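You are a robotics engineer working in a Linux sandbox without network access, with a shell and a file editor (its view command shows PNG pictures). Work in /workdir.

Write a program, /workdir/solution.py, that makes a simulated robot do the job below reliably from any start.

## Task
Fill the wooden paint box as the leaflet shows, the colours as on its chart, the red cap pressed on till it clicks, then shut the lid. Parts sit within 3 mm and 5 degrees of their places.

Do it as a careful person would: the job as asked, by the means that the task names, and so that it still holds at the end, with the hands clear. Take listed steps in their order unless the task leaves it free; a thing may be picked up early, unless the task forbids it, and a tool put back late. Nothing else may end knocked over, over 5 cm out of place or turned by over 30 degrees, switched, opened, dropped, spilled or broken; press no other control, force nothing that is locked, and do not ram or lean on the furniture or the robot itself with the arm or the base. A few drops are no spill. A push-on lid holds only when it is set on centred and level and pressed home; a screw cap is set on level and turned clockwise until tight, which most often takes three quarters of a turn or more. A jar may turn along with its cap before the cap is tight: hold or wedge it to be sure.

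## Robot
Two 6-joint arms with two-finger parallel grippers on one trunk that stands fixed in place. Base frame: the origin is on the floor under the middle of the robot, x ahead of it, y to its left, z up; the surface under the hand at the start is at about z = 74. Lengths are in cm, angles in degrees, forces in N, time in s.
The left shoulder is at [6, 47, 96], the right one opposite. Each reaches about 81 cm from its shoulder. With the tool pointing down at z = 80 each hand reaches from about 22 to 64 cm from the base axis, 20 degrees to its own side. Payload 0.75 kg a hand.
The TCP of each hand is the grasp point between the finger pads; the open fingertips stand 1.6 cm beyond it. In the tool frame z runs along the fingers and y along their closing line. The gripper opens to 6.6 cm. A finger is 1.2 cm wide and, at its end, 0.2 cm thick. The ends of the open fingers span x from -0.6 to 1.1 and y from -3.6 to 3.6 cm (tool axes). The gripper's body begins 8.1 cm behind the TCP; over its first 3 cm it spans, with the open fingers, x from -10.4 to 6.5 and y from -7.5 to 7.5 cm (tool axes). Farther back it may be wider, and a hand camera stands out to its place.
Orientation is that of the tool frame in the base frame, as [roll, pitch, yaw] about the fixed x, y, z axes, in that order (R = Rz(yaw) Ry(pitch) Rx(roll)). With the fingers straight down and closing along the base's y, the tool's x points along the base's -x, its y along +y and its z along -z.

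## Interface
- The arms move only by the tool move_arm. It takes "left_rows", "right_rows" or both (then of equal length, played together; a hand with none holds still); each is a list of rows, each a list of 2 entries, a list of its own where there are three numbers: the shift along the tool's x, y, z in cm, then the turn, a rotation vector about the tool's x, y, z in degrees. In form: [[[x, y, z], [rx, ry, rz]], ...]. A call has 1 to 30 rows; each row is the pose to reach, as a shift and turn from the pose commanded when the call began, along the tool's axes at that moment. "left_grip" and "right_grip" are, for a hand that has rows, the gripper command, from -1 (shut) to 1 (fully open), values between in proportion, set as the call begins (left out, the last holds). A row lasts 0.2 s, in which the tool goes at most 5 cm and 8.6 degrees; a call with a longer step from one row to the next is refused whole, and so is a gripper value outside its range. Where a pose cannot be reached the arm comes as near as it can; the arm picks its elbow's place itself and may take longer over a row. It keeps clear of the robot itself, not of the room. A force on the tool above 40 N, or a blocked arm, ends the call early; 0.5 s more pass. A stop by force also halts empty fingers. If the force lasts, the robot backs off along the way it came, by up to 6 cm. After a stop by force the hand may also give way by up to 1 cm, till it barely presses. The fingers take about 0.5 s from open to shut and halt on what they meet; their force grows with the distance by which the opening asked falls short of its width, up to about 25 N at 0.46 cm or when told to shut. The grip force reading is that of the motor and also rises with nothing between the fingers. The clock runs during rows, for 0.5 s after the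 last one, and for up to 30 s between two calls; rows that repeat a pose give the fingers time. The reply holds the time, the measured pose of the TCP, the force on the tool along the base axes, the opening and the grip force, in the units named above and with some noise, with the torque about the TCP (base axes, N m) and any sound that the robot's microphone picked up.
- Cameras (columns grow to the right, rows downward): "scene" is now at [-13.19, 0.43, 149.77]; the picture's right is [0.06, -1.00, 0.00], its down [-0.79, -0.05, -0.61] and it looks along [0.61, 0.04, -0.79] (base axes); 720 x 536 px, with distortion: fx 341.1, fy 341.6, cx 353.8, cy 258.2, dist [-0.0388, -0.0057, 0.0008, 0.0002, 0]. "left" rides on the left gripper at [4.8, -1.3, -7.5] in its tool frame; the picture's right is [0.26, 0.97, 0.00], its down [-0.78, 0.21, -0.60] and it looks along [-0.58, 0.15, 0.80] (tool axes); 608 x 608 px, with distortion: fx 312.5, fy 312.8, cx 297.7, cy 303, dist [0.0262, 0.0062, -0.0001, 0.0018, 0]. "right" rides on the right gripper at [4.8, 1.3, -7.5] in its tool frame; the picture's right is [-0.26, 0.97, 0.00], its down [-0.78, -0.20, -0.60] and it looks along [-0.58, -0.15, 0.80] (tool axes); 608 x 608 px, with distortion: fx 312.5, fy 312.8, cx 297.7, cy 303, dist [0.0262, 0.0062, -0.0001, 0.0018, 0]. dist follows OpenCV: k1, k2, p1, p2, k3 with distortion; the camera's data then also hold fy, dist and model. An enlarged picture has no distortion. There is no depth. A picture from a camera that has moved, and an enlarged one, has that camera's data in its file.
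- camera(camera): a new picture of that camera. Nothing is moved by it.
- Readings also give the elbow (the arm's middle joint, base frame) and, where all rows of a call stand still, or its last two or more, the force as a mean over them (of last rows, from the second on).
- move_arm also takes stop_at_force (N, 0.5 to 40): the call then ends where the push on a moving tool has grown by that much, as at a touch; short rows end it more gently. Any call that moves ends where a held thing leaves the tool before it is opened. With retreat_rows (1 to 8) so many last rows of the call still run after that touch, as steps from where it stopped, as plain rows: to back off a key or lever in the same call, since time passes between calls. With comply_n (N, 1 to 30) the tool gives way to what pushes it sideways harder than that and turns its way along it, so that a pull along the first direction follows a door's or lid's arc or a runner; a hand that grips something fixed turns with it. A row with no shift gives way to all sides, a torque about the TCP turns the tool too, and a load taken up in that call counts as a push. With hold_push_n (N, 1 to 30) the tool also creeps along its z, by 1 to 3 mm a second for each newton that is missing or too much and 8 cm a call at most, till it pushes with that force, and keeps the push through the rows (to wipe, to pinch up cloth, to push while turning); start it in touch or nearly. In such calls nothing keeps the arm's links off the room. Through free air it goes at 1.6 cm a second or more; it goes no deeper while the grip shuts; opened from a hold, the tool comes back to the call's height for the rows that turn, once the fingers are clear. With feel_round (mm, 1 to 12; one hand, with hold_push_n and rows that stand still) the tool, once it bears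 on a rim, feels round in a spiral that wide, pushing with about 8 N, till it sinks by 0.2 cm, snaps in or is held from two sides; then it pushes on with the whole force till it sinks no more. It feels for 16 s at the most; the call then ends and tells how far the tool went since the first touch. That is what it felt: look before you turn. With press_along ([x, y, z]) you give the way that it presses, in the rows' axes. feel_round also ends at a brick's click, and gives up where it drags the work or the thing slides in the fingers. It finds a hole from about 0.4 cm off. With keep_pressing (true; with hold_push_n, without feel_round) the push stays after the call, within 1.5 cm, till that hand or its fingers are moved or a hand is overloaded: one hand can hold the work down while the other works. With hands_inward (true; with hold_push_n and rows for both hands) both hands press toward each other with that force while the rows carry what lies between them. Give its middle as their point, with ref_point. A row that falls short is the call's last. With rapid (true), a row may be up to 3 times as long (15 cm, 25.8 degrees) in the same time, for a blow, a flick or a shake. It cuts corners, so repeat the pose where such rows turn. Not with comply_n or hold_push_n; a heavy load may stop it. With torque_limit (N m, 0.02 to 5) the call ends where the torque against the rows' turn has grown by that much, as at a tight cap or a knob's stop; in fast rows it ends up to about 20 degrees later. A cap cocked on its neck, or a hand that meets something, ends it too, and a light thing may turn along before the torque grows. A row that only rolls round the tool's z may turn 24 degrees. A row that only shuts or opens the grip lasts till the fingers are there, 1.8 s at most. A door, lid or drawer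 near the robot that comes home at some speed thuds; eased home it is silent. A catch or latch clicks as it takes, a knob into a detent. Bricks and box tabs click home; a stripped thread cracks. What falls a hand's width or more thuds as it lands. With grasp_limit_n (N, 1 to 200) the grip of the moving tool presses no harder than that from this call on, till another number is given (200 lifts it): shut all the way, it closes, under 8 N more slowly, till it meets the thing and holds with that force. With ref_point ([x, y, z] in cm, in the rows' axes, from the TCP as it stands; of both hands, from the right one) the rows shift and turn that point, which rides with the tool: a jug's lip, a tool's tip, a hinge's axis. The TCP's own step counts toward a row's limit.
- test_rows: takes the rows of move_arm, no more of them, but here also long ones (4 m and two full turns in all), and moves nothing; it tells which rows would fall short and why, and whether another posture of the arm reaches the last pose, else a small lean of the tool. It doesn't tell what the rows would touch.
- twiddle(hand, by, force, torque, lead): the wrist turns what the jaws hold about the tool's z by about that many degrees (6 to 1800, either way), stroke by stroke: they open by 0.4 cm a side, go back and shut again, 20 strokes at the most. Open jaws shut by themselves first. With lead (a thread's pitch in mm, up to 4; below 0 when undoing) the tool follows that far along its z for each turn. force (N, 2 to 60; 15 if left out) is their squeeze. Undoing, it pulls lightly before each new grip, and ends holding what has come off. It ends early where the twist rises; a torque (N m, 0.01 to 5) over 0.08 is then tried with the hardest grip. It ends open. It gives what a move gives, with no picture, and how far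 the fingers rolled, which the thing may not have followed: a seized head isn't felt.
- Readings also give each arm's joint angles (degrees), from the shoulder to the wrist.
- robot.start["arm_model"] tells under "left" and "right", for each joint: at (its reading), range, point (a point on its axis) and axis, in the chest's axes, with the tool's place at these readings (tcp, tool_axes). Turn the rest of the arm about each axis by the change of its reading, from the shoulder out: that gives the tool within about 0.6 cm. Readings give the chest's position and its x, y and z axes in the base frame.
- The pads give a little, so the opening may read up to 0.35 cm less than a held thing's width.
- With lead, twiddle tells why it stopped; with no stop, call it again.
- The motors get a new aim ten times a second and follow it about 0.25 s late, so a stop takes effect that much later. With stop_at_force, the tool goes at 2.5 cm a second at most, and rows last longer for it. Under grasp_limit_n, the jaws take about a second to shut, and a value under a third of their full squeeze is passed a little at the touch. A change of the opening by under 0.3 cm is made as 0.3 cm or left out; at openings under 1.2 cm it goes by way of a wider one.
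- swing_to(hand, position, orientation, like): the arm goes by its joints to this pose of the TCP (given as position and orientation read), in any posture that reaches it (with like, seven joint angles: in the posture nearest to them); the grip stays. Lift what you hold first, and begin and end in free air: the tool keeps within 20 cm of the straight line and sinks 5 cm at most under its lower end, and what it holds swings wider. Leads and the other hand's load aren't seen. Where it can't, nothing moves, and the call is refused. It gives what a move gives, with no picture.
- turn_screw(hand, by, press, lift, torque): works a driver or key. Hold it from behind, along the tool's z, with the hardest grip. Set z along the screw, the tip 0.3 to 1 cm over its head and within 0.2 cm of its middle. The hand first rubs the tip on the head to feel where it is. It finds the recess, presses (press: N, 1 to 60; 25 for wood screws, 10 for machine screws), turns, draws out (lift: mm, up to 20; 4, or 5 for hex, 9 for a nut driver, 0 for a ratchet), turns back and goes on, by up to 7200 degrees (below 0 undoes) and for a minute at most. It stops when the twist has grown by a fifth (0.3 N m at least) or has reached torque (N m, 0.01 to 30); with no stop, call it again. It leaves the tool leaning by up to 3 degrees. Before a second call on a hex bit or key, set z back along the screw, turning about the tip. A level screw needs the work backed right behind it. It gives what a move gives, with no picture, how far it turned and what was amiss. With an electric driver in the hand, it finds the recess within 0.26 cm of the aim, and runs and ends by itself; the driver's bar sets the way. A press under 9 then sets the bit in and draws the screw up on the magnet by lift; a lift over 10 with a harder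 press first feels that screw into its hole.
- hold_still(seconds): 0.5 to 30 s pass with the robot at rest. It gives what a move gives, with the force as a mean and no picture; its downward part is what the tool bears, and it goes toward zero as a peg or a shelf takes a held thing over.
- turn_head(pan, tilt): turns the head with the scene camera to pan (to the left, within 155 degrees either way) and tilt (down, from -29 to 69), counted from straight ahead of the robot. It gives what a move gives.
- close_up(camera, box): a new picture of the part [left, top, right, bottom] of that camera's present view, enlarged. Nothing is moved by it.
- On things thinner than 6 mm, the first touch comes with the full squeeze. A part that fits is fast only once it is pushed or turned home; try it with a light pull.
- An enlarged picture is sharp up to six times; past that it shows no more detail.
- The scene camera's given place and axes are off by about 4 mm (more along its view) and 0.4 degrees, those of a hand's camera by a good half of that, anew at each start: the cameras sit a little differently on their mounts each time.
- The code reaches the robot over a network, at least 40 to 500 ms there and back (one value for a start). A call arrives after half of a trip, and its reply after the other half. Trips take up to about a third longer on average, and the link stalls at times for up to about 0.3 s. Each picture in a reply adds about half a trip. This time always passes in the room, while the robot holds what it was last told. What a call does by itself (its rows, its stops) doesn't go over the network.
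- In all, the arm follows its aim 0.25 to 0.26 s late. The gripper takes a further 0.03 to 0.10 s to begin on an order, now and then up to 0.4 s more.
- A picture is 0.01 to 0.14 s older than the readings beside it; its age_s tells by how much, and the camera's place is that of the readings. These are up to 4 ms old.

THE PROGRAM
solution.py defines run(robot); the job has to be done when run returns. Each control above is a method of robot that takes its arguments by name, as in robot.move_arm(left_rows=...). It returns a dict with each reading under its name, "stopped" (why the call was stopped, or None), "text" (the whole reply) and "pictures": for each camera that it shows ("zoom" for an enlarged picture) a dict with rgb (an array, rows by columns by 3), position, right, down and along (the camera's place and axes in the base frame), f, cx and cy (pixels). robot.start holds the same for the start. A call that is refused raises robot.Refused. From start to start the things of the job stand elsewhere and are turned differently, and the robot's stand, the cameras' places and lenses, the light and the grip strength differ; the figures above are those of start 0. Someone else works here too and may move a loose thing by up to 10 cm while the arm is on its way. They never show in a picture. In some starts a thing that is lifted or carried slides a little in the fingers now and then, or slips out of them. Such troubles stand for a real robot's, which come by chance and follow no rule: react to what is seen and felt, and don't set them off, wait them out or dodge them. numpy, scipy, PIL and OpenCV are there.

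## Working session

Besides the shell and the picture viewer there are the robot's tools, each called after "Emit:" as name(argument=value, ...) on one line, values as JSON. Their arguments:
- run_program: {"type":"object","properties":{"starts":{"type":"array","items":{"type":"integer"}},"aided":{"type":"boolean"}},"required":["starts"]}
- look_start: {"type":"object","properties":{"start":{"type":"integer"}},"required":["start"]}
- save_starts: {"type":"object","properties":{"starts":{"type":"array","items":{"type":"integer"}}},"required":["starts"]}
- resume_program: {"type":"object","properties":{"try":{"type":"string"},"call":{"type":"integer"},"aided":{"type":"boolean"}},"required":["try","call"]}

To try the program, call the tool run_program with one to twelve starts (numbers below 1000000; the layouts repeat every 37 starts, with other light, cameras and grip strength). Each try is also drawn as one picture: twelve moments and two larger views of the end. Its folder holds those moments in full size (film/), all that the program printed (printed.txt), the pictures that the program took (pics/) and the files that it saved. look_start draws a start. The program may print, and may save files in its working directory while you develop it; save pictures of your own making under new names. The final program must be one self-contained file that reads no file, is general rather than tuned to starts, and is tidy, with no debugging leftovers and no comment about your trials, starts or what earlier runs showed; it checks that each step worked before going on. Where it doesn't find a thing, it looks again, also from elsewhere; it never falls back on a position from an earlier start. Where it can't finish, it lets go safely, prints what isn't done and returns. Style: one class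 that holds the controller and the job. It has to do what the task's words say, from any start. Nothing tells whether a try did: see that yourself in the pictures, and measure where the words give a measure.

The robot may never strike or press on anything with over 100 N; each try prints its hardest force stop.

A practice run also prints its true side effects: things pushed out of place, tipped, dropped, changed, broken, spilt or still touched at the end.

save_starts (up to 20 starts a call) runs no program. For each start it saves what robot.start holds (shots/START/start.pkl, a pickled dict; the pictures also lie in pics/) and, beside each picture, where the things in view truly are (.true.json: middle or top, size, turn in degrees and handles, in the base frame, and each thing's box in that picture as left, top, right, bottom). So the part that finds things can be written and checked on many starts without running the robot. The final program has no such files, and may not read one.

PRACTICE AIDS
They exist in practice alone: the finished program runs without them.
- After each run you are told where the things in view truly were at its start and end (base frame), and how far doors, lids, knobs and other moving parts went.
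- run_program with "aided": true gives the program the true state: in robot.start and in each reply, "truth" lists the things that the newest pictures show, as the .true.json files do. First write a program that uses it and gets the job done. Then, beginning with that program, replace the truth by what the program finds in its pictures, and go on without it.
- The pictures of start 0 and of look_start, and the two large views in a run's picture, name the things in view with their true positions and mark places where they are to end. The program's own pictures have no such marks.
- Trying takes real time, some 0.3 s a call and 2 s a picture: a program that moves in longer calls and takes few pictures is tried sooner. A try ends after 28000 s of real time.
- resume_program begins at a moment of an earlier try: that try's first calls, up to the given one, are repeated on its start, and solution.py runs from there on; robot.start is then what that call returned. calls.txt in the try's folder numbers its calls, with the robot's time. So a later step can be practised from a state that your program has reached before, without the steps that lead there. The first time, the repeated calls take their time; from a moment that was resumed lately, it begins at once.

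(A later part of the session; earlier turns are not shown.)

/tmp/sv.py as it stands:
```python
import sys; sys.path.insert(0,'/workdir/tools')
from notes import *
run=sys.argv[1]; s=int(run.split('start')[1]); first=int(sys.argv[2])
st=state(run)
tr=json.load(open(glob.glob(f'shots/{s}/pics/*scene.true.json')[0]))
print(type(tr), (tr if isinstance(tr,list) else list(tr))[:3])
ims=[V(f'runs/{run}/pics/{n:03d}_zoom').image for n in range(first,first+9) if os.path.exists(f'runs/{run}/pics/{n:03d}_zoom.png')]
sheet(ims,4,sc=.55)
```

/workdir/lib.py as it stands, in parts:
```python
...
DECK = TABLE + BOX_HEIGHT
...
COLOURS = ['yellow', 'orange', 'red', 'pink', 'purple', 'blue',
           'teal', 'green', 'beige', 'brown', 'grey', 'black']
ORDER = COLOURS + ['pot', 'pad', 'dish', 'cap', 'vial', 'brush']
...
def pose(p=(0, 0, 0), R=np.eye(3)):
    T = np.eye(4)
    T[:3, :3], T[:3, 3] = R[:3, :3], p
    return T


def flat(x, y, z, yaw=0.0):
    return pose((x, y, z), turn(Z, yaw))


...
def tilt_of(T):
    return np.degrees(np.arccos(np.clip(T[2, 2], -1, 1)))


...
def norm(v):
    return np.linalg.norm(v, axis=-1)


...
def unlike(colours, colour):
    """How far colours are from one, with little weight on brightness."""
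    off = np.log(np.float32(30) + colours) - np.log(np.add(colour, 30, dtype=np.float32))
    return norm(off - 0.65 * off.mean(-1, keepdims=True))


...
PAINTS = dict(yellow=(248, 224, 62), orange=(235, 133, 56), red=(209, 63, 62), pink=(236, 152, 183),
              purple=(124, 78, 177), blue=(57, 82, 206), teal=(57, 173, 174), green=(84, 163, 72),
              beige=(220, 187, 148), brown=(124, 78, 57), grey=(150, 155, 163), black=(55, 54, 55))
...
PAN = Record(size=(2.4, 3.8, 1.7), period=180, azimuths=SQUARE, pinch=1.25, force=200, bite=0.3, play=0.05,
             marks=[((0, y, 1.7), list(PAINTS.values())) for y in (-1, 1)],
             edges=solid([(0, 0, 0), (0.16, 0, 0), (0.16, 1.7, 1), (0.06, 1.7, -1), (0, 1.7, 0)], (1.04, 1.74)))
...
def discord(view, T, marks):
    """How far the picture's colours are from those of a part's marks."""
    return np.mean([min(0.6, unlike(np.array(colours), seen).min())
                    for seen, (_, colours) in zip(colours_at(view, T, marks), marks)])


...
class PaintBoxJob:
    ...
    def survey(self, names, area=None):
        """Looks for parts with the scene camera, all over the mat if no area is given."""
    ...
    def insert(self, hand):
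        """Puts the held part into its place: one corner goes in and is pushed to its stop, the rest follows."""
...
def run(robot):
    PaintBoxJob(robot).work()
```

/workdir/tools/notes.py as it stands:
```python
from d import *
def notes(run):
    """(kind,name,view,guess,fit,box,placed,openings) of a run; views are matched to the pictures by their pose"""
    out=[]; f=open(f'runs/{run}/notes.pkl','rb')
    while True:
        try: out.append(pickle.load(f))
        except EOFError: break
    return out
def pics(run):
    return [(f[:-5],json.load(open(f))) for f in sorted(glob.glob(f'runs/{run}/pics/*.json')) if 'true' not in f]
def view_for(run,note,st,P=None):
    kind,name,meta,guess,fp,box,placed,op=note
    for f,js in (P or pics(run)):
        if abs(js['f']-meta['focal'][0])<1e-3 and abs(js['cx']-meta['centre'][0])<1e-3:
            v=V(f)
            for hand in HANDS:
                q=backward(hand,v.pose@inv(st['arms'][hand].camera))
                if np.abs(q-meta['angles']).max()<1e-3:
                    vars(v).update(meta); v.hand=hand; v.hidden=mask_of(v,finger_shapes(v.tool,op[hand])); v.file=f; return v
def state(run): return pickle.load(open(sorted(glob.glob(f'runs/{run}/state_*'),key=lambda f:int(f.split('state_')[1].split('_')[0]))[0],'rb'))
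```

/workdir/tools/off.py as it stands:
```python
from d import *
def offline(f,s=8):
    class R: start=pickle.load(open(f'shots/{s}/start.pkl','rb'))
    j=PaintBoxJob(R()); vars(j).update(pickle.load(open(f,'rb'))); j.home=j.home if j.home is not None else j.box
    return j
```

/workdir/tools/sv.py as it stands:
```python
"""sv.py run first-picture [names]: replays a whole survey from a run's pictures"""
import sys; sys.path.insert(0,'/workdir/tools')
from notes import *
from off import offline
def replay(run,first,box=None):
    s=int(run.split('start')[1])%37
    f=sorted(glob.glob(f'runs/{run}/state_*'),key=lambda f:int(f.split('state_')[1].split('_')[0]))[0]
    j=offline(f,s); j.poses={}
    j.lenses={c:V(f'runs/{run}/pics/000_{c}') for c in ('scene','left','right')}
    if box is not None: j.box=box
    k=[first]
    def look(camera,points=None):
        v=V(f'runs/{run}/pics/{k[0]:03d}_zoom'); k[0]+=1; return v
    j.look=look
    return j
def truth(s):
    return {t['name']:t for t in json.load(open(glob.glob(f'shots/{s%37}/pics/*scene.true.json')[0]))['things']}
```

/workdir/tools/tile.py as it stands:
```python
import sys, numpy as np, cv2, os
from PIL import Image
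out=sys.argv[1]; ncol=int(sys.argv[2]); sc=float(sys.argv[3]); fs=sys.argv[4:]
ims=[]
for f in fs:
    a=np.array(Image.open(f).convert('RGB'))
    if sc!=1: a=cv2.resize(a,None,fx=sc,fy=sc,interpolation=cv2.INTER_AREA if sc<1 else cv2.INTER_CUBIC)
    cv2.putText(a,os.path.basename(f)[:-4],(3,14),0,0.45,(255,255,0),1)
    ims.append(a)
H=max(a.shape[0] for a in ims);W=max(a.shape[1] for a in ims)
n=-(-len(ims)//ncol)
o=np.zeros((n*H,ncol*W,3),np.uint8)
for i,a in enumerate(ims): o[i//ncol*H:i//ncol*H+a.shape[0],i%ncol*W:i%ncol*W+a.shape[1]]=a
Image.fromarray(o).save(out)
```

Emit:
run_program(starts=[37,38,40,41,42,43,44,46,47,48,50,51])

```text
start 37: the program ran to its end; ended at 13 s after 14 calls; force stops 0; side effects: none; picture: runs/025_start37/film.png
truly, at the start (base frame, cm): wooden paint box middle [46.6, -0.9, 74.8], turned 51.0 degrees; yellow paint pan middle [32.1, 21.2, 75.2], turned -92.0 degrees; orange paint pan middle [51.0, 32.7, 75.2], turned 168.0 degrees; red paint pan middle [45.9, 21.2, 75.2], turned -88.0 degrees; pink paint pan middle [32.1, 27.0, 75.2], turned -93.0 degrees; purple paint pan middle [37.1, 39.0, 74.8], turned 2.0 degrees; blue paint pan middle [51.2, 39.4, 74.8], turned 0.0 degrees; teal paint pan middle [37.9, 31.7, 75.2], turned 64.0 degrees; green paint pan middle [39.0, 21.2, 75.2], turned -90.0 degrees; beige paint pan middle [52.8, 21.2, 75.2], turned -86.0 degrees; brown paint pan middle [27.7, 38.7, 74.8], turned -70.0 degrees; grey paint pan middle [43.8, 28.1, 75.2], turned -12.0 degrees; black paint pan middle [32.5, 31.5, 75.2], turned 4.0 degrees; mixing dish middle [50.9, -44.7, 74.8], turned -78.0 degrees; lifting pad middle [27.7, -38.9, 75.5], turned -62.0 degrees; water pot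 middle [46.6, -35.6, 75.8], turned -25.0 degrees
truly, at the end (base frame, cm): wooden paint box middle [46.6, -0.9, 74.8], turned 51.0 degrees; yellow paint pan middle [32.1, 21.2, 75.2], turned -92.0 degrees; orange paint pan middle [51.0, 32.7, 75.2], turned 168.0 degrees; red paint pan middle [45.9, 21.2, 75.2], turned -88.0 degrees; pink paint pan middle [32.1, 27.0, 75.2], turned -93.0 degrees; purple paint pan middle [37.1, 39.0, 74.8], turned 2.0 degrees; blue paint pan middle [51.2, 39.4, 74.8], turned 0.0 degrees; teal paint pan middle [37.9, 31.7, 75.2], turned 64.0 degrees; green paint pan middle [39.0, 21.2, 75.2], turned -90.0 degrees; beige paint pan middle [52.8, 21.2, 75.2], turned -86.0 degrees; brown paint pan middle [27.7, 38.7, 74.8], turned -70.0 degrees; grey paint pan middle [43.8, 28.1, 75.2], turned -12.0 degrees; black paint pan middle [32.5, 31.5, 75.2], turned 4.0 degrees; mixing dish middle [50.9, -44.7, 74.8], turned -78.0 degrees; lifting pad middle [27.7, -38.9, 75.5], turned -62.0 degrees; water pot middle [46.6, -35.6, 75.8], turned -25.0 degrees

start 38: the program ran to its end; ended at 13 s after 14 calls; force stops 0; side effects: none; picture: runs/025_start38/film.png
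truly, at the start (base frame, cm): wooden paint box middle [48.2, -6.7, 74.8], turned -151.0 degrees; yellow paint pan middle [36.7, 15.4, 75.2], turned -94.0 degrees; orange paint pan middle [63.5, 31.7, 74.8], turned -154.0 degrees; red paint pan middle [50.5, 14.8, 75.2], turned -90.0 degrees; pink paint pan middle [36.9, 21.2, 75.2], turned -96.0 degrees; purple paint pan middle [50.9, 20.0, 75.2], turned 5.0 degrees; blue paint pan middle [57.9, 26.1, 75.2], turned -89.0 degrees; teal paint pan middle [43.8, 20.9, 75.2], turned -90.0 degrees; green paint pan middle [43.6, 15.1, 75.2], turned -92.0 degrees; beige paint pan middle [57.3, 14.5, 75.2], turned -88.0 degrees; brown paint pan middle [49.3, 34.2, 74.8], turned -66.0 degrees; grey paint pan middle [42.6, 25.9, 75.2], turned 138.0 degrees; black paint pan middle [37.2, 27.0, 75.2], turned -97.0 degrees; mixing dish middle [44.4, -32.9, 75.6], turned -60.0 degrees; lifting pad middle [48.5, -44.9, 75.5], turned 39.0 degrees; water pot middle [34.4, -39.1, 75.8], turned 156.0 degrees
truly, at the end (base frame, cm): wooden paint box middle [48.2, -6.7, 74.8], turned -151.0 degrees; yellow paint pan middle [36.7, 15.4, 75.2], turned -94.0 degrees; orange paint pan middle [63.5, 31.7, 74.8], turned -154.0 degrees; red paint pan middle [50.5, 14.8, 75.2], turned -90.0 degrees; pink paint pan middle [36.9, 21.2, 75.2], turned -96.0 degrees; purple paint pan middle [50.9, 20.0, 75.2], turned 5.0 degrees; blue paint pan middle [57.9, 26.1, 75.2], turned -89.0 degrees; teal paint pan middle [43.8, 20.9, 75.2], turned -90.0 degrees; green paint pan middle [43.6, 15.1, 75.2], turned -92.0 degrees; beige paint pan middle [57.3, 14.5, 75.2], turned -88.0 degrees; brown paint pan middle [49.3, 34.2, 74.8], turned -66.0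 degrees; grey paint pan middle [42.6, 25.9, 75.2], turned 138.0 degrees; black paint pan middle [37.2, 27.0, 75.2], turned -97.0 degrees; mixing dish middle [44.4, -32.9, 75.6], turned -60.0 degrees; lifting pad middle [48.5, -44.9, 75.5], turned 39.0 degrees; water pot middle [34.4, -39.1, 75.8], turned 156.0 degrees

start 40: the program ran to its end; ended at 11 s after 14 calls; force stops 0; side effects: none; picture: runs/025_start40/film.png
truly, at the start (base frame, cm): wooden paint box middle [49.5, 9.4, 74.8], turned -18.0 degrees; yellow paint pan middle [37.1, 31.2, 75.2], turned -92.0 degrees; orange paint pan middle [60.1, 35.9, 75.2], turned 177.0 degrees; red paint pan middle [50.9, 31.2, 75.2], turned -88.0 degrees; pink paint pan middle [34.6, 48.9, 74.8], turned 102.0 degrees; purple paint pan middle [41.8, 36.8, 75.2], turned -106.0 degrees; blue paint pan middle [62.9, 49.2, 74.8], turned 58.0 degrees; teal paint pan middle [48.7, 36.6, 75.2], turned 130.0 degrees; green paint pan middle [44.0, 31.2, 75.2], turned -90.0 degrees; beige paint pan middle [57.8, 31.2, 75.2], turned -86.0 degrees; brown paint pan middle [43.7, 45.2, 75.2], turned 91.0 degrees; grey paint pan middle [49.6, 49.5, 74.8], turned 14.0 degrees; black paint pan middle [37.1, 42.8, 75.2], turned -94.0 degrees; mixing dish middle [38.9, -19.4, 75.6], turned 65.0 degrees; lifting pad middle [51.4, -25.5, 75.7], turned -91.0 degrees; water pot middle [46.9, -18.0, 75.8], turned 159.0 degrees
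truly, at the end (base frame, cm): wooden paint box middle [49.5, 9.4, 74.8], turned -18.0 degrees; yellow paint pan middle [37.1, 31.2, 75.2], turned -92.0 degrees; orange paint pan middle [60.1, 35.9, 75.2], turned 177.0 degrees; red paint pan middle [50.9, 31.2, 75.2], turned -88.0 degrees; pink paint pan middle [34.6, 48.9, 74.8], turned 102.0 degrees; purple paint pan middle [41.8, 36.8, 75.2], turned -106.0 degrees; blue paint pan middle [62.9, 49.2, 74.8], turned 58.0 degrees; teal paint pan middle [48.7, 36.6, 75.2], turned 130.0 degrees; green paint pan middle [44.0, 31.2, 75.2], turned -90.0 degrees; beige paint pan middle [57.8, 31.2, 75.2], turned -86.0 degrees; brown paint pan middle [43.7, 45.2, 75.2], turned 91.0 degrees; grey paint pan middle [49.6, 49.5, 74.8], turned 14.0 degrees; black paint pan middle [37.1, 42.8, 75.2], turned -94.0 degrees; mixing dish middle [38.9, -19.4, 75.6], turned 65.0 degrees; lifting pad middle [51.4, -25.5, 75.7], turned -91.0 degrees; water pot middle [46.9, -18.0, 75.8], turned 159.0 degrees

start 41: the program ran to its end; ended at 12 s after 14 calls; force stops 0; side effects: none; picture: runs/025_start41/film.png
truly, at the start (base frame, cm): wooden paint box middle [41.9, -1.2, 74.8], turned -143.0 degrees; yellow paint pan middle [32.1, 21.2, 75.2], turned -92.0 degrees; orange paint pan middle [52.8, 27.0, 75.2], turned -90.0 degrees; red paint pan middle [45.9, 21.2, 75.2], turned -88.0 degrees; pink paint pan middle [32.1, 27.0, 75.2], turned -93.0 degrees; purple paint pan middle [56.4, 39.5, 74.8], turned 165.0 degrees; blue paint pan middle [41.5, 32.7, 75.2], turned 177.0 degrees; teal paint pan middle [52.6, 33.3, 75.2], turned -25.0 degrees; green paint pan middle [39.0, 21.2, 75.2], turned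 -90.0 degrees; beige paint pan middle [52.8, 21.2, 75.2], turned -86.0 degrees; brown paint pan middle [45.9, 34.2, 75.2], turned -24.0 degrees; grey paint pan middle [45.9, 27.0, 75.2], turned -83.0 degrees; black paint pan middle [58.8, 24.8, 74.8], turned 174.0 degrees; mixing dish middle [35.6, -32.3, 75.6], turned 61.0 degrees; lifting pad middle [48.2, -39.9, 75.4], turned -177.0 degrees; water pot middle [39.4, -24.7, 75.8], turned -180.0 degrees
truly, at the end (base frame, cm): wooden paint box middle [41.9, -1.2, 74.8], turned -143.0 degrees; yellow paint pan middle [32.1, 21.2, 75.2], turned -92.0 degrees; orange paint pan middle [52.8, 27.0, 75.2], turned -90.0 degrees; red paint pan middle [45.9, 21.2, 75.2], turned -88.0 degrees; pink paint pan middle [32.1, 27.0, 75.2], turned -93.0 degrees; purple paint pan middle [56.4, 39.5, 74.8], turned 165.0 degrees; blue paint pan middle [41.5, 32.7, 75.2], turned 177.0 degrees; teal paint pan middle [52.6, 33.3, 75.2], turned -25.0 degrees; green paint pan middle [39.0, 21.2, 75.2], turned -90.0 degrees; beige paint pan middle [52.8, 21.2, 75.2], turned -86.0 degrees; brown paint pan middle [45.9, 34.2, 75.2], turned -24.0 degrees; grey paint pan middle [45.9, 27.0, 75.2], turned -83.0 degrees; black paint pan middle [58.8, 24.8, 74.8], turned 174.0 degrees; mixing dish middle [35.6, -32.3, 75.6], turned 61.0 degrees; lifting pad middle [48.2, -39.9, 75.4], turned -177.0 degrees; water pot middle [39.4, -24.7, 75.8], turned -180.0 degrees

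start 42: the program ran to its end; ended at 12 s after 14 calls; force stops 0; side effects: none; picture: runs/025_start42/film.png
truly, at the start (base frame, cm): wooden paint box middle [53.2, -5.0, 74.8], turned 17.0 degrees; yellow paint pan middle [45.0, 20.1, 75.2], turned -89.0 degrees; orange paint pan middle [60.0, 39.2, 74.8], turned 178.0 degrees; red paint pan middle [58.8, 20.7, 75.2], turned -85.0 degrees; pink paint pan middle [37.2, 39.2, 74.8], turned -18.0 degrees; purple paint pan middle [68.2, 39.6, 74.8], turned -156.0 degrees; blue paint pan middle [65.2, 32.6, 75.2], turned -83.0 degrees; teal paint pan middle [51.7, 26.2, 75.2], turned -85.0 degrees; green paint pan middle [51.9, 20.4, 75.2], turned -87.0 degrees; beige paint pan middle [65.7, 21.0, 75.2], turned -83.0 degrees; brown paint pan middle [51.4, 32.0, 75.2], turned -87.0 degrees; grey paint pan middle [58.6, 26.5, 75.2], turned -81.0 degrees; black paint pan middle [57.5, 31.5, 75.2], turned 34.0 degrees; mixing dish middle [50.0, -25.0, 75.6], turned -90.0 degrees; lifting pad middle [38.3, -35.1, 75.7], turned 22.0 degrees; water pot middle [55.4, -32.6, 75.8], turned 0.0 degrees
truly, at the end (base frame, cm): wooden paint box middle [53.2, -5.0, 74.8], turned 17.0 degrees; yellow paint pan middle [45.0, 20.1, 75.2], turned -89.0 degrees; orange paint pan middle [60.0, 39.2, 74.8], turned 178.0 degrees; red paint pan middle [58.8, 20.7, 75.2], turned -85.0 degrees; pink paint pan middle [37.2, 39.2, 74.8], turned -18.0 degrees; purple paint pan middle [68.2, 39.6, 74.8], turned -156.0 degrees; blue paint pan middle [65.2, 32.6, 75.2], turned -83.0 degrees; teal paint pan middle [51.7, 26.2, 75.2], turned -85.0 degrees; green paint pan middle [51.9, 20.4, 75.2], turned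 -87.0 degrees; beige paint pan middle [65.7, 21.0, 75.2], turned -83.0 degrees; brown paint pan middle [51.4, 32.0, 75.2], turned -87.0 degrees; grey paint pan middle [58.6, 26.5, 75.2], turned -81.0 degrees; black paint pan middle [57.5, 31.5, 75.2], turned 34.0 degrees; mixing dish middle [50.0, -25.0, 75.6], turned -90.0 degrees; lifting pad middle [38.3, -35.1, 75.7], turned 22.0 degrees; water pot middle [55.4, -32.6, 75.8], turned 0.0 degrees

start 43: the program ran to its end; ended at 12 s after 14 calls; force stops 0; side effects: none; picture: runs/025_start43/film.png
truly, at the start (base frame, cm): wooden paint box middle [42.1, 3.2, 74.8], turned -6.0 degrees; yellow paint pan middle [35.2, 24.2, 75.2], turned -90.0 degrees; orange paint pan middle [55.6, 30.7, 75.2], turned -88.0 degrees; red paint pan middle [48.9, 24.7, 75.2], turned -86.0 degrees; pink paint pan middle [35.0, 30.0, 75.2], turned -91.0 degrees; purple paint pan middle [48.5, 36.3, 75.2], turned -93.0 degrees; blue paint pan middle [55.4, 36.5, 75.2], turned -84.0 degrees; teal paint pan middle [41.8, 30.2, 75.2], turned -86.0 degrees; green paint pan middle [42.0, 24.4, 75.2], turned -88.0 degrees; beige paint pan middle [55.8, 24.9, 75.2], turned -84.0 degrees; brown paint pan middle [41.6, 36.0, 75.2], turned -87.0 degrees; grey paint pan middle [33.5, 35.6, 75.2], turned -36.0 degrees; black paint pan middle [54.2, 44.5, 74.8], turned 20.0 degrees; mixing dish middle [32.8, -21.0, 75.6], turned 46.0 degrees; lifting pad middle [42.6, -20.8, 75.7], turned 69.0 degrees; water pot middle [40.5, -35.1, 75.4], turned -159.0 degrees
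truly, at the end (base frame, cm): wooden paint box middle [42.1, 3.2, 74.8], turned -6.0 degrees; yellow paint pan middle [35.2, 24.2, 75.2], turned -90.0 degrees; orange paint pan middle [55.6, 30.7, 75.2], turned -88.0 degrees; red paint pan middle [48.9, 24.7, 75.2], turned -86.0 degrees; pink paint pan middle [35.0, 30.0, 75.2], turned -91.0 degrees; purple paint pan middle [48.5, 36.3, 75.2], turned -93.0 degrees; blue paint pan middle [55.4, 36.5, 75.2], turned -84.0 degrees; teal paint pan middle [41.8, 30.2, 75.2], turned -86.0 degrees; green paint pan middle [42.0, 24.4, 75.2], turned -88.0 degrees; beige paint pan middle [55.8, 24.9, 75.2], turned -84.0 degrees; brown paint pan middle [41.6, 36.0, 75.2], turned -87.0 degrees; grey paint pan middle [33.5, 35.6, 75.2], turned -36.0 degrees; black paint pan middle [54.2, 44.5, 74.8], turned 20.0 degrees; mixing dish middle [32.8, -21.0, 75.6], turned 46.0 degrees; lifting pad middle [42.6, -20.8, 75.7], turned 69.0 degrees; water pot middle [40.5, -35.1, 75.4], turned -159.0 degrees

start 44: the program ran to its end; ended at 12 s after 14 calls; force stops 0; side effects: none; picture: runs/025_start44/film.png
truly, at the start (base frame, cm): wooden paint box middle [45.6, -1.2, 74.8], turned 109.0 degrees; yellow paint pan middle [37.1, 21.2, 75.2], turned -92.0 degrees; orange paint pan middle [61.2, 39.4, 74.8], turned 98.0 degrees; red paint pan middle [50.9, 21.2, 75.2], turned -88.0 degrees; pink paint pan middle [41.6, 32.2, 75.2], turned 177.0 degrees; purple paint pan middle [47.9, 32.3, 75.2], turned 155.0 degrees; blue paint pan middle [56.6, 29.9, 75.2], turned 82.0 degrees; teal paint pan middle [44.0, 27.0, 75.2], turned -88.0 degrees; green paint pan middle [44.0, 21.2, 75.2], turned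 -90.0 degrees; beige paint pan middle [57.8, 21.2, 75.2], turned -86.0 degrees; brown paint pan middle [45.7, 39.4, 74.8], turned -153.0 degrees; grey paint pan middle [50.9, 27.0, 75.2], turned -83.0 degrees; black paint pan middle [37.1, 32.8, 75.2], turned -94.0 degrees; mixing dish middle [39.7, -34.8, 75.6], turned -15.0 degrees; lifting pad middle [47.5, -43.6, 74.9], turned -5.0 degrees; water pot middle [55.3, -32.5, 75.8], turned -7.0 degrees
truly, at the end (base frame, cm): wooden paint box middle [45.6, -1.2, 74.8], turned 109.0 degrees; yellow paint pan middle [37.1, 21.2, 75.2], turned -92.0 degrees; orange paint pan middle [61.2, 39.4, 74.8], turned 98.0 degrees; red paint pan middle [50.9, 21.2, 75.2], turned -88.0 degrees; pink paint pan middle [41.6, 32.2, 75.2], turned 177.0 degrees; purple paint pan middle [47.9, 32.3, 75.2], turned 155.0 degrees; blue paint pan middle [56.6, 29.9, 75.2], turned 82.0 degrees; teal paint pan middle [44.0, 27.0, 75.2], turned -88.0 degrees; green paint pan middle [44.0, 21.2, 75.2], turned -90.0 degrees; beige paint pan middle [57.8, 21.2, 75.2], turned -86.0 degrees; brown paint pan middle [45.7, 39.4, 74.8], turned -153.0 degrees; grey paint pan middle [50.9, 27.0, 75.2], turned -83.0 degrees; black paint pan middle [37.1, 32.8, 75.2], turned -94.0 degrees; mixing dish middle [39.7, -34.8, 75.6], turned -15.0 degrees; lifting pad middle [47.5, -43.6, 74.9], turned -5.0 degrees; water pot middle [55.3, -32.5, 75.8], turned -7.0 degrees

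start 46: the program ran to its end; ended at 15 s after 14 calls; force stops 0; side effects: none; picture: runs/025_start46/film.png
truly, at the start (base frame, cm): wooden paint box middle [49.5, -14.6, 74.8], turned 16.0 degrees; yellow paint pan middle [32.6, 9.0, 75.2], turned -92.0 degrees; orange paint pan middle [56.6, 29.3, 74.8], turned -126.0 degrees; red paint pan middle [46.4, 9.1, 75.2], turned -87.0 degrees; pink paint pan middle [32.6, 14.8, 75.2], turned -93.0 degrees; purple paint pan middle [54.0, 14.7, 75.2], turned -41.0 degrees; blue paint pan middle [36.2, 22.6, 75.2], turned 76.0 degrees; teal paint pan middle [38.7, 16.2, 75.2], turned 79.0 degrees; green paint pan middle [39.5, 9.0, 75.2], turned -90.0 degrees; beige paint pan middle [53.3, 9.1, 75.2], turned -85.0 degrees; brown paint pan middle [42.6, 22.1, 75.2], turned 49.0 degrees; grey paint pan middle [46.4, 14.9, 75.2], turned -83.0 degrees; black paint pan middle [27.4, 29.5, 74.8], turned -161.0 degrees; mixing dish middle [42.6, -53.9, 74.8], turned -17.0 degrees; lifting pad middle [46.2, -43.8, 75.7], turned -57.0 degrees; water pot middle [30.9, -43.7, 75.8], turned -44.0 degrees
truly, at the end (base frame, cm): wooden paint box middle [49.5, -14.6, 74.8], turned 16.0 degrees; yellow paint pan middle [32.6, 9.0, 75.2], turned -92.0 degrees; orange paint pan middle [56.6, 29.3, 74.8], turned -126.0 degrees; red paint pan middle [46.4, 9.1, 75.2], turned -87.0 degrees; pink paint pan middle [32.6, 14.8, 75.2], turned -93.0 degrees; purple paint pan middle [54.0, 14.7, 75.2], turned -41.0 degrees; blue paint pan middle [36.2, 22.6, 75.2], turned 76.0 degrees; teal paint pan middle [38.7, 16.2, 75.2], turned 79.0 degrees; green paint pan middle [39.5, 9.0, 75.2], turned -90.0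 degrees; beige paint pan middle [53.3, 9.1, 75.2], turned -85.0 degrees; brown paint pan middle [42.6, 22.1, 75.2], turned 49.0 degrees; grey paint pan middle [46.4, 14.9, 75.2], turned -83.0 degrees; black paint pan middle [27.4, 29.5, 74.8], turned -161.0 degrees; mixing dish middle [42.6, -53.9, 74.8], turned -17.0 degrees; lifting pad middle [46.2, -43.8, 75.7], turned -57.0 degrees; water pot middle [30.9, -43.7, 75.8], turned -44.0 degrees

start 47: the program ran to its end; ended at 14 s after 14 calls; force stops 0; side effects: none; picture: runs/025_start47/film.png
truly, at the start (base frame, cm): wooden paint box middle [47.5, -2.2, 74.8], turned 104.0 degrees; yellow paint pan middle [37.2, 21.2, 75.2], turned -92.0 degrees; orange paint pan middle [53.6, 38.8, 74.8], turned 105.0 degrees; red paint pan middle [51.0, 21.2, 75.2], turned -88.0 degrees; pink paint pan middle [49.2, 26.3, 75.2], turned 166.0 degrees; purple paint pan middle [53.5, 32.6, 75.2], turned 73.0 degrees; blue paint pan middle [59.6, 31.7, 75.2], turned -142.0 degrees; teal paint pan middle [31.0, 37.3, 74.8], turned -169.0 degrees; green paint pan middle [44.1, 21.2, 75.2], turned -90.0 degrees; beige paint pan middle [57.9, 21.2, 75.2], turned -86.0 degrees; brown paint pan middle [40.3, 26.3, 75.2], turned 122.0 degrees; grey paint pan middle [59.4, 39.3, 74.8], turned -24.0 degrees; black paint pan middle [37.2, 32.8, 75.2], turned -94.0 degrees; mixing dish middle [33.9, -41.5, 75.3], turned 60.0 degrees; lifting pad middle [48.2, -37.9, 75.7], turned -113.0 degrees; water pot middle [37.0, -32.8, 75.8], turned -148.0 degrees
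truly, at the end (base frame, cm): wooden paint box middle [47.5, -2.2, 74.8], turned 104.0 degrees; yellow paint pan middle [37.2, 21.2, 75.2], turned -92.0 degrees; orange paint pan middle [53.6, 38.8, 74.8], turned 105.0 degrees; red paint pan middle [51.0, 21.2, 75.2], turned -88.0 degrees; pink paint pan middle [49.2, 26.3, 75.2], turned 166.0 degrees; purple paint pan middle [53.5, 32.6, 75.2], turned 73.0 degrees; blue paint pan middle [59.6, 31.7, 75.2], turned -142.0 degrees; teal paint pan middle [31.0, 37.3, 74.8], turned -169.0 degrees; green paint pan middle [44.1, 21.2, 75.2], turned -90.0 degrees; beige paint pan middle [57.9, 21.2, 75.2], turned -86.0 degrees; brown paint pan middle [40.3, 26.3, 75.2], turned 122.0 degrees; grey paint pan middle [59.4, 39.3, 74.8], turned -24.0 degrees; black paint pan middle [37.2, 32.8, 75.2], turned -94.0 degrees; mixing dish middle [33.9, -41.5, 75.3], turned 60.0 degrees; lifting pad middle [48.2, -37.9, 75.7], turned -113.0 degrees; water pot middle [37.0, -32.8, 75.8], turned -148.0 degrees

start 48: the program ran to its end; ended at 12 s after 14 calls; force stops 0; side effects: none; picture: runs/025_start48/film.png
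truly, at the start (base frame, cm): wooden paint box middle [51.7, -5.5, 74.8], turned 60.0 degrees; yellow paint pan middle [37.1, 16.2, 75.2], turned -92.0 degrees; orange paint pan middle [57.2, 34.4, 74.8], turned 109.0 degrees; red paint pan middle [50.9, 16.2, 75.2], turned -88.0 degrees; pink paint pan middle [37.1, 22.0, 75.2], turned -93.0 degrees; purple paint pan middle [56.1, 27.8, 75.2], turned -86.0 degrees; blue paint pan middle [63.1, 33.5, 74.8], turned -120.0 degrees; teal paint pan middle [64.2, 19.9, 74.8], turned 7.0 degrees; green paint pan middle [44.0, 16.2, 75.2], turned -90.0 degrees; beige paint pan middle [57.8, 16.2, 75.2], turned -86.0 degrees; brown paint pan middle [44.0, 27.8, 75.2], turned -89.0 degrees; grey paint pan middle [55.1, 21.1, 75.2], turned -103.0 degrees; black paint pan middle [43.8, 22.7, 75.2], turned 176.0 degrees; mixing dish middle [49.3, -48.1, 74.8], turned -15.0 degrees; lifting pad middle [45.0, -39.5, 75.7], turned -85.0 degrees; water pot middle [53.5, -39.4, 75.8], turned 27.0 degrees
truly, at the end (base frame, cm): wooden paint box middle [51.7, -5.5, 74.8], turned 60.0 degrees; yellow paint pan middle [37.1, 16.2, 75.2], turned -92.0 degrees; orange paint pan middle [57.2, 34.4, 74.8], turned 109.0 degrees; red paint pan middle [50.9, 16.2, 75.2], turned -88.0 degrees; pink paint pan middle [37.1, 22.0, 75.2], turned -93.0 degrees; purple paint pan middle [56.1, 27.8, 75.2], turned -86.0 degrees; blue paint pan middle [63.1, 33.5, 74.8], turned -120.0 degrees; teal paint pan middle [64.2, 19.9, 74.8], turned 7.0 degrees; green paint pan middle [44.0, 16.2, 75.2], turned -90.0 degrees; beige paint pan middle [57.8, 16.2, 75.2], turned -86.0 degrees; brown paint pan middle [44.0, 27.8, 75.2], turned -89.0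 degrees; grey paint pan middle [55.1, 21.1, 75.2], turned -103.0 degrees; black paint pan middle [43.8, 22.7, 75.2], turned 176.0 degrees; mixing dish middle [49.3, -48.1, 74.8], turned -15.0 degrees; lifting pad middle [45.0, -39.5, 75.7], turned -85.0 degrees; water pot middle [53.5, -39.4, 75.8], turned 27.0 degrees

start 50: the program ran to its end; ended at 12 s after 14 calls; force stops 0; side effects: none; picture: runs/025_start50/film.png
truly, at the start (base frame, cm): wooden paint box middle [57.2, -4.8, 74.8], turned -88.0 degrees; yellow paint pan middle [41.8, 15.4, 75.2], turned -91.0 degrees; orange paint pan middle [67.7, 34.2, 74.8], turned 135.0 degrees; red paint pan middle [55.6, 15.5, 75.2], turned -87.0 degrees; pink paint pan middle [41.8, 22.9, 75.2], turned 124.0 degrees; purple paint pan middle [55.5, 27.1, 75.2], turned -95.0 degrees; blue paint pan middle [62.4, 27.1, 75.2], turned -86.0 degrees; teal paint pan middle [49.6, 20.4, 75.2], turned 160.0 degrees; green paint pan middle [48.7, 15.4, 75.2], turned -89.0 degrees; beige paint pan middle [62.5, 15.5, 75.2], turned -85.0 degrees; brown paint pan middle [42.7, 28.4, 75.2], turned 8.0 degrees; grey paint pan middle [48.1, 26.9, 75.2], turned -150.0 degrees; black paint pan middle [47.9, 34.4, 74.8], turned 162.0 degrees; mixing dish middle [56.0, -40.5, 75.6], turned -92.0 degrees; lifting pad middle [38.7, -41.2, 75.7], turned 76.0 degrees; water pot middle [43.9, -33.9, 75.8], turned -104.0 degrees
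truly, at the end (base frame, cm): wooden paint box middle [57.2, -4.8, 74.8], turned -88.0 degrees; yellow paint pan middle [41.8, 15.4, 75.2], turned -91.0 degrees; orange paint pan middle [67.7, 34.2, 74.8], turned 135.0 degrees; red paint pan middle [55.6, 15.5, 75.2], turned -87.0 degrees; pink paint pan middle [41.8, 22.9, 75.2], turned 124.0 degrees; purple paint pan middle [55.5, 27.1, 75.2], turned -95.0 degrees; blue paint pan middle [62.4, 27.1, 75.2], turned -86.0 degrees; teal paint pan middle [49.6, 20.4, 75.2], turned 160.0 degrees; green paint pan middle [48.7, 15.4, 75.2], turned -89.0 degrees; beige paint pan middle [62.5, 15.5, 75.2], turned -85.0 degrees; brown paint pan middle [42.7, 28.4, 75.2], turned 8.0 degrees; grey paint pan middle [48.1, 26.9, 75.2], turned -150.0 degrees; black paint pan middle [47.9, 34.4, 74.8], turned 162.0 degrees; mixing dish middle [56.0, -40.5, 75.6], turned -92.0 degrees; lifting pad middle [38.7, -41.2, 75.7], turned 76.0 degrees; water pot middle [43.9, -33.9, 75.8], turned -104.0 degrees

start 51: the program ran to its end; ended at 20 s after 14 calls; force stops 0; side effects: none; picture: runs/025_start51/film.png
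truly, at the start (base frame, cm): wooden paint box middle [50.9, 3.3, 74.8], turned 58.0 degrees; yellow paint pan middle [29.2, 26.0, 75.2], turned -91.0 degrees; orange paint pan middle [57.7, 43.6, 74.8], turned -179.0 degrees; red paint pan middle [43.0, 26.0, 75.2], turned -87.0 degrees; pink paint pan middle [32.6, 30.7, 75.2], turned 35.0 degrees; purple paint pan middle [42.9, 37.6, 75.2], turned -95.0 degrees; blue paint pan middle [45.3, 31.9, 75.2], turned -16.0 degrees; teal paint pan middle [38.8, 43.9, 74.8], turned 84.0 degrees; green paint pan middle [36.1, 26.0, 75.2], turned -89.0 degrees; beige paint pan middle [49.9, 26.1, 75.2], turned -85.0 degrees; brown paint pan middle [36.0, 37.6, 75.2], turned -89.0 degrees; grey paint pan middle [40.0, 31.8, 75.2], turned -158.0 degrees; black paint pan middle [29.1, 36.7, 75.2], turned -119.0 degrees; mixing dish middle [38.6, -22.1, 75.6], turned 0.0 degrees; lifting pad middle [51.8, -35.4, 75.4], turned 55.0 degrees; water pot middle [44.9, -38.0, 75.0], turned 136.0 degrees
truly, at the end (base frame, cm): wooden paint box middle [50.9, 3.3, 74.8], turned 58.0 degrees; yellow paint pan middle [29.2, 26.0, 75.2], turned -91.0 degrees; orange paint pan middle [57.7, 43.6, 74.8], turned -179.0 degrees; red paint pan middle [43.0, 26.0, 75.2], turned -87.0 degrees; pink paint pan middle [32.6, 30.7, 75.2], turned 35.0 degrees; purple paint pan middle [42.9, 37.6, 75.2], turned -95.0 degrees; blue paint pan middle [45.3, 31.9, 75.2], turned -16.0 degrees; teal paint pan middle [38.8, 43.9, 74.8], turned 84.0 degrees; green paint pan middle [36.1, 26.0, 75.2], turned -89.0 degrees; beige paint pan middle [49.9, 26.1, 75.2], turned -85.0 degrees; brown paint pan middle [36.0, 37.6, 75.2], turned -89.0 degrees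; grey paint pan middle [40.0, 31.8, 75.2], turned -158.0 degrees; black paint pan middle [29.1, 36.7, 75.2], turned -119.0 degrees; mixing dish middle [38.6, -22.1, 75.6], turned 0.0 degrees; lifting pad middle [51.8, -35.4, 75.4], turned 55.0 degrees; water pot middle [44.9, -38.0, 75.0], turned 136.0 degrees
```

```bash
cd /workdir; cat > tools/bench.py <<'E'
"""replays the surveys of many runs and compares them with the truth"""
import sys; sys.path.insert(0,'/workdir/tools')
from sv import *
import lib
from multiprocessing import Pool
def first_tile(run):
    z=sorted(int(os.path.basename(f)[:3]) for f in glob.glob(f'runs/{run}/pics/*_zoom.png') if os.path.basename(f)[3]=='_')
    for n in z:
        if all(n+k in z for k in range(7)): return n+1 if run[:3]!='025' else n
def start_box(run):
    for l in open(f'runs/{run}/log.txt') if os.path.exists(f'runs/{run}/log.txt') else []:
        if 'room box' in l:
            a=[float(x) for x in l.split('room box')[1].split('{')[0].replace('[',' ').replace(']',' ').split()]
            return flat(a[0],a[1],DECK,a[5])
def one(run):
    s=int(run.split('start')[1]); j=replay(run,first_tile(run),start_box(run))
    t=time.time(); j.survey(ORDER); t=time.time()-t
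    tr=truth(s); out=[]
    offs={}
    for name in ORDER:
        k=[k for k in tr if name==k.split()[0] and 'pan' in k or name in k.split() and name not in COLOURS and (name!='pot' or 'cap' not in k)]
        if name not in j.poses: out.append(name+' MISSING'); continue
        if k: offs[name]=j.poses[name][:2,3]-tr[k[0]]['centre'][:2]
    m=np.median(list(offs.values()),0)
    out+=[f'{n} off {norm(o-m):.1f}' for n,o in offs.items() if norm(o-m)>1.6]
    mer=getattr(j,'merits',{})
    return f"{run} {t:.0f}s {out} "+' '.join(f'{n}:{a:.2f}/{b:.2f}' for n,(a,b) in mer.items() if a<float(sys.argv[1]) or a-b<.25)
if __name__=='__main__':
    cv2.setNumThreads(1)
    runs=sys.argv[2:] or [os.path.basename(r) for r in sorted(glob.glob('runs/02[4-9]_*')+glob.glob('runs/022_start12')+glob.glob('runs/022_start36'))]
    with Pool(2) as p:
        for r in p.imap(one,runs): print(r,flush=True)
E
python3 - <<'E'
import sys; sys.path.insert(0,'/workdir/tools')
from sv import *
print(list(truth(2)))
E
OMP_NUM_THREADS=1 python3 tools/bench.py .7
```

```text
['wooden paint box', 'yellow paint pan', 'orange paint pan', 'red paint pan', 'pink paint pan', 'purple paint pan', 'blue paint pan', 'teal paint pan', 'green paint pan', 'beige paint pan', 'brown paint pan', 'grey paint pan', 'black paint pan', 'mixing dish', 'lifting pad', 'water pot']
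022_start12 9s ['yellow MISSING', 'red MISSING', 'purple MISSING', 'blue MISSING', 'teal MISSING', 'green MISSING', 'beige MISSING', 'brown MISSING', 'black MISSING', 'pot MISSING', 'pad off 42.6'] 
022_start36 9s ['yellow MISSING', 'orange MISSING', 'red MISSING', 'purple MISSING', 'blue MISSING', 'green MISSING', 'beige MISSING', 'brown MISSING', 'black MISSING', 'pot MISSING', 'pad MISSING', 'cap MISSING'] 
024_start2 10s ['yellow MISSING', 'pot MISSING'] 
024_start22 10s ['orange MISSING'] 
024_start33 10s [] 
024_start8 9s [] 
025_start37 10s ['yellow MISSING', 'beige MISSING'] 
025_start38 10s ['vial MISSING'] 
025_start40 9s ['yellow MISSING', 'red MISSING', 'green MISSING'] 
025_start41 9s ['yellow MISSING'] 
025_start42 9s ['yellow MISSING'] 
025_start43 9s ['yellow MISSING', 'red MISSING', 'green MISSING'] 
025_start44 10s [] 
025_start46 9s ['orange MISSING'] 
025_start47 10s ['yellow MISSING'] 
025_start48 11s ['beige MISSING'] 
025_start50 11s ['yellow MISSING'] multiprocessing.pool.RemoteTraceback: 
"""
Traceback (most recent call last):
  File "/workdir/tools/bench.py", line 17, in one
    t=time.time(); j.survey(ORDER); t=time.time()-t
                   ~~~~~~~~^^^^^^^
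  File "/workdir/lib.py", line 1322, in survey
    view = self.look('scene', np.array(list(product((near - 3, far + 3), (start - 3, end + 3), [DECK]))))
  File "/workdir/tools/sv.py", line 13, in look
    v=V(f'runs/{run}/pics/{k[0]:03d}_zoom'); k[0]+=1; return v
  File "/workdir/tools/d.py", line 5, in V
    def V(f): return view_of(load(f))
                             ~~~~^^^
  File "/workdir/tools/u.py", line 7, in load
    p=json.load(open(f+'.json'))
                ~~~~^^^^^^^^^^^
FileNotFoundError: [Errno 2] No such file or directory: 'runs/025_start51/pics/016_zoom.json'
"""

The above exception was the direct cause of the following exception:

Traceback (most recent call last):
  File "/workdir/tools/bench.py", line 32, in <module>
    for r in p.imap(one,runs): print(r,flush=True)
             ~~~~~~^^^^^^^^^^
FileNotFoundError: [Errno 2] No such file or directory: 'runs/025_start51/pics/016_zoom.json'
```

```bash
cd /workdir; ls runs/025_start37/pics runs/025_start51/pics | grep png | tr '\n' ' '; echo; ls runs/022_start12/pics | grep png | tr '\n' ' ' | cut -c1-700; cat runs/025_start37/calls.txt
```

```text
000_left.png 000_right.png 000_scene.png 006_zoom.png 007_scene.png 008_zoom.png 009_zoom.png 010_zoom.png 011_zoom.png 012_zoom.png 013_zoom.png 014_zoom.png 015_zoom.png 000_left.png 000_right.png 000_scene.png 007_zoom.png 008_scene.png 009_zoom.png 010_zoom.png 011_zoom.png 012_zoom.png 013_zoom.png 014_zoom.png 015_zoom.png 017_zoom.png 
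000_left.png 000_right.png 000_scene.png 006_zoom.png 007_scene.png 010_left.png 012_left.png 015_left.png 017_left.png 020_left.png 022_left.png 025_left.png 028_zoom.png 032_right.png 034_right.png 038_right.png 040_right.png 043_right.png 045_right.png 048_right.png 051_zoom.png 052_zoom.png 053_zoom.png 054_zoom.png 055_zoom.png 056_zoom.png 057_zoom.png 058_zoom.png 059_zoom.png 060_zoom.png 064_left.png 088_zoom.png 091_zoom.png 093_zoom.png 094_zoom.png 097_zoom.png 099_zoom.png 100_zoom.png 103_zoom.png 107_zoom.png 109_zoom.png 117_zoom.png 121_right.png 127_zoom.png 131_zoom.png 133_zoom.png 141_zoom.png 149_zoom.png 152_zoom.png 154_zoom.png 162_zoom.png 166_right.png 175_zoom.png
1 0.8 s swing_to
2 4.1 s move_arm
3 5.0 s swing_to
4 9.6 s move_arm
5 9.8 s close_up
6 11.0 s camera
7 11.3 s close_up
8 11.5 s close_up
9 11.7 s close_up
10 12.0 s close_up
11 12.2 s close_up
12 12.4 s close_up
13 12.7 s close_up
14 12.9 s close_up
```

```bash
cd /workdir; python3 - <<'E'
import re
s=open('tools/sv.py').read()
s=s.replace("def replay(run,first,box=None):","def replay(run,box=None):").replace("""    k=[first]
    def look(camera,points=None):
        v=V(f'runs/{run}/pics/{k[0]:03d}_zoom'); k[0]+=1; return v
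""","""    fs=sorted((f for f in glob.glob(f'runs/{run}/pics/*.png')),key=lambda f:int(os.path.basename(f).split('_')[0]))
    i=next(i for i in range(len(fs)) if all('zoom' in f for f in fs[i:i+8]))
    k=[i+(0 if 'scene' in fs[i-1] else 1)]
    def look(camera,points=None):
        v=V(fs[k[0]][:-4]); k[0]+=1; return v
""")
open('tools/sv.py','w').write(s)
s=open('tools/bench.py').read()
s=s.replace("replay(run,first_tile(run),start_box(run))","replay(run,start_box(run))")
open('tools/bench.py','w').write(s)
E
cat > /tmp/a.py <<'E'
import sys; sys.path.insert(0,'/workdir/tools')
from bench import *
run=sys.argv[1]
j=replay(run,start_box(run))
old=lib.sightings
def s2(tiles,part,count,taken):
    f=old(tiles,part,count,taken)
    if part is PAN or len(sys.argv)>2:
      for x in f: print('  ',x.pose[:3,3].round(1),round(tilt_of(x.pose)),'met %.2f merit %.2f'%(x.met,x.merit),'disc %.2f'%discord(tiles[0][0],x.pose,part.marks),x.colour.round(), [(c,round(float(unlike(x.colour,PAINTS[c])),2)) for c in sorted(PAINTS,key=lambda c:unlike(x.colour,PAINTS[c]))[:2]] if part is PAN else '')
    return f
lib.sightings=s2
j.survey(ORDER)
E
python3 /tmp/a.py 025_start40;  python3 /tmp/a.py 025_start37
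```

```text
   [43.5 45.7 74.4] 0 met 0.62 merit 0.80 disc 0.18 [109.  66.  45.] [('brown', 0.08), ('red', 0.43)]
   [37.  43.4 74.4] 0 met 0.61 merit 0.81 disc 0.18 [47. 44. 46.] [('black', 0.07), ('brown', 0.47)]
   [62.2 49.4 74.5] 0 met 0.66 merit 0.82 disc 0.18 [ 45.  67. 178.] [('blue', 0.08), ('purple', 0.57)]
   [48.4 37.1 74.5] 0 met 0.71 merit 0.84 disc 0.18 [ 47. 148. 149.] [('teal', 0.08), ('blue', 0.56)]
   [41.6 37.4 74.4] 0 met 0.54 merit 0.65 disc 0.18 [104.  64. 147.] [('purple', 0.09), ('grey', 0.47)]
   [43.8 31.8 74.4] 0 met 0.69 merit 0.64 disc 0.18 [ 56. 107.  45.] [('green', 0.19), ('black', 0.46)]
   [49.2 49.9 74.4] 3 met 0.64 merit 0.76 disc 0.18 [132. 132. 141.] [('grey', 0.08), ('beige', 0.32)]
   [59.7 36.4 74.4] 0 met 0.58 merit 0.63 disc 0.18 [226. 117.  42.] [('orange', 0.12), ('yellow', 0.38)]
   [34.1 49.1 74.5] 0 met 0.64 merit 0.75 disc 0.18 [225. 133. 162.] [('pink', 0.07), ('beige', 0.28)]
   [ 40.  -17.5  74.5] 0 met 0.29 merit 0.36 disc 0.08 [157. 153. 150.] [('grey', 0.08), ('beige', 0.23)]
   [36.9  7.4 74.5] 0 met 0.43 merit 0.56 disc 0.15 [236. 197. 152.] [('beige', 0.04), ('pink', 0.27)]
   [42.7  5.9 74.5] 0 met 0.39 merit 0.50 disc 0.12 [211. 175. 135.] [('beige', 0.04), ('pink', 0.27)]
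   [ 38.8 -20.1  74.5] 0 met 0.32 merit 0.21 disc 0.18 [199. 195. 193.] [('grey', 0.14), ('beige', 0.23)]
   [46.6  4.7 74.6] 17 met 0.50 merit 0.58 disc 0.18 [243. 206. 160.] [('beige', 0.05), ('pink', 0.27)]
   [55.4  1.3 74.5] 0 met 0.24 merit 0.24 disc 0.18 [183. 150. 116.] [('beige', 0.11), ('pink', 0.29)]
   [32.9 32.1 74.5] 0 met 0.62 merit 0.86 disc 0.26 [47. 47. 48.] [('black', 0.05), ('brown', 0.47)]
   [46.4 21.6 74.5] 0 met 0.66 merit 0.86 disc 0.15 [188.  54.  51.] [('red', 0.07), ('brown', 0.43)]
   [51.5 39.8 74.5] 0 met 0.64 merit 0.84 disc 0.20 [ 47.  70. 182.] [('blue', 0.07), ('purple', 0.57)]
   [27.8 39.1 74.5] 0 met 0.62 merit 0.75 disc 0.17 [98. 61. 43.] [('brown', 0.11), ('black', 0.4)]
   [39.5 21.6 74.5] 0 met 0.68 merit 0.78 disc 0.22 [ 65. 128.  53.] [('green', 0.12), ('black', 0.51)]
   [38.3 32.2 74.6] 0 met 0.61 merit 0.79 disc 0.21 [ 47. 152. 151.] [('teal', 0.07), ('blue', 0.56)]
   [37.3 39.4 74.5] 0 met 0.65 merit 0.80 disc 0.21 [104.  64. 151.] [('purple', 0.08), ('grey', 0.49)]
   [44.3 28.6 74.5] 0 met 0.66 merit 0.84 disc 0.18 [141. 144. 150.] [('grey', 0.04), ('beige', 0.31)]
   [51.6 33.2 74.5] 0 met 0.69 merit 0.76 disc 0.20 [222. 120.  43.] [('orange', 0.1), ('yellow', 0.36)]
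   [32.5 27.4 74.5] 0 met 0.73 merit 0.83 disc 0.23 [211. 129. 155.] [('pink', 0.08), ('beige', 0.27)]
   [ 49.1 -19.3  74.5] 0 met 0.36 merit 0.29 disc 0.18 [169. 138. 104.] [('beige', 0.16), ('brown', 0.27)]
   [32.6 21.6 74.5] 3 met 0.82 merit 0.64 disc 0.18 [217. 185.  33.] [('yellow', 0.23), ('orange', 0.41)]
   [43.9 -5.8 74.5] 0 met 0.31 merit 0.34 disc 0.14 [159. 134. 100.] [('beige', 0.18), ('brown', 0.27)]
   [41.7 -7.8 74.4] 0 met 0.38 merit 0.43 disc 0.17 [192. 165. 128.] [('beige', 0.07), ('pink', 0.28)]
   [45.4 -3.2 74.4] 0 met 0.31 merit 0.33 disc 0.15 [186. 159. 121.] [('beige', 0.09), ('pink', 0.29)]
```

```bash
cd /workdir; python3 tools/tile.py view/a.png 2 1 runs/025_start40/pics/$(ls runs/025_start40/pics | grep zoom.png | sed -n 5p) runs/025_start37/pics/010_zoom.png
```

```text
(no output)
```

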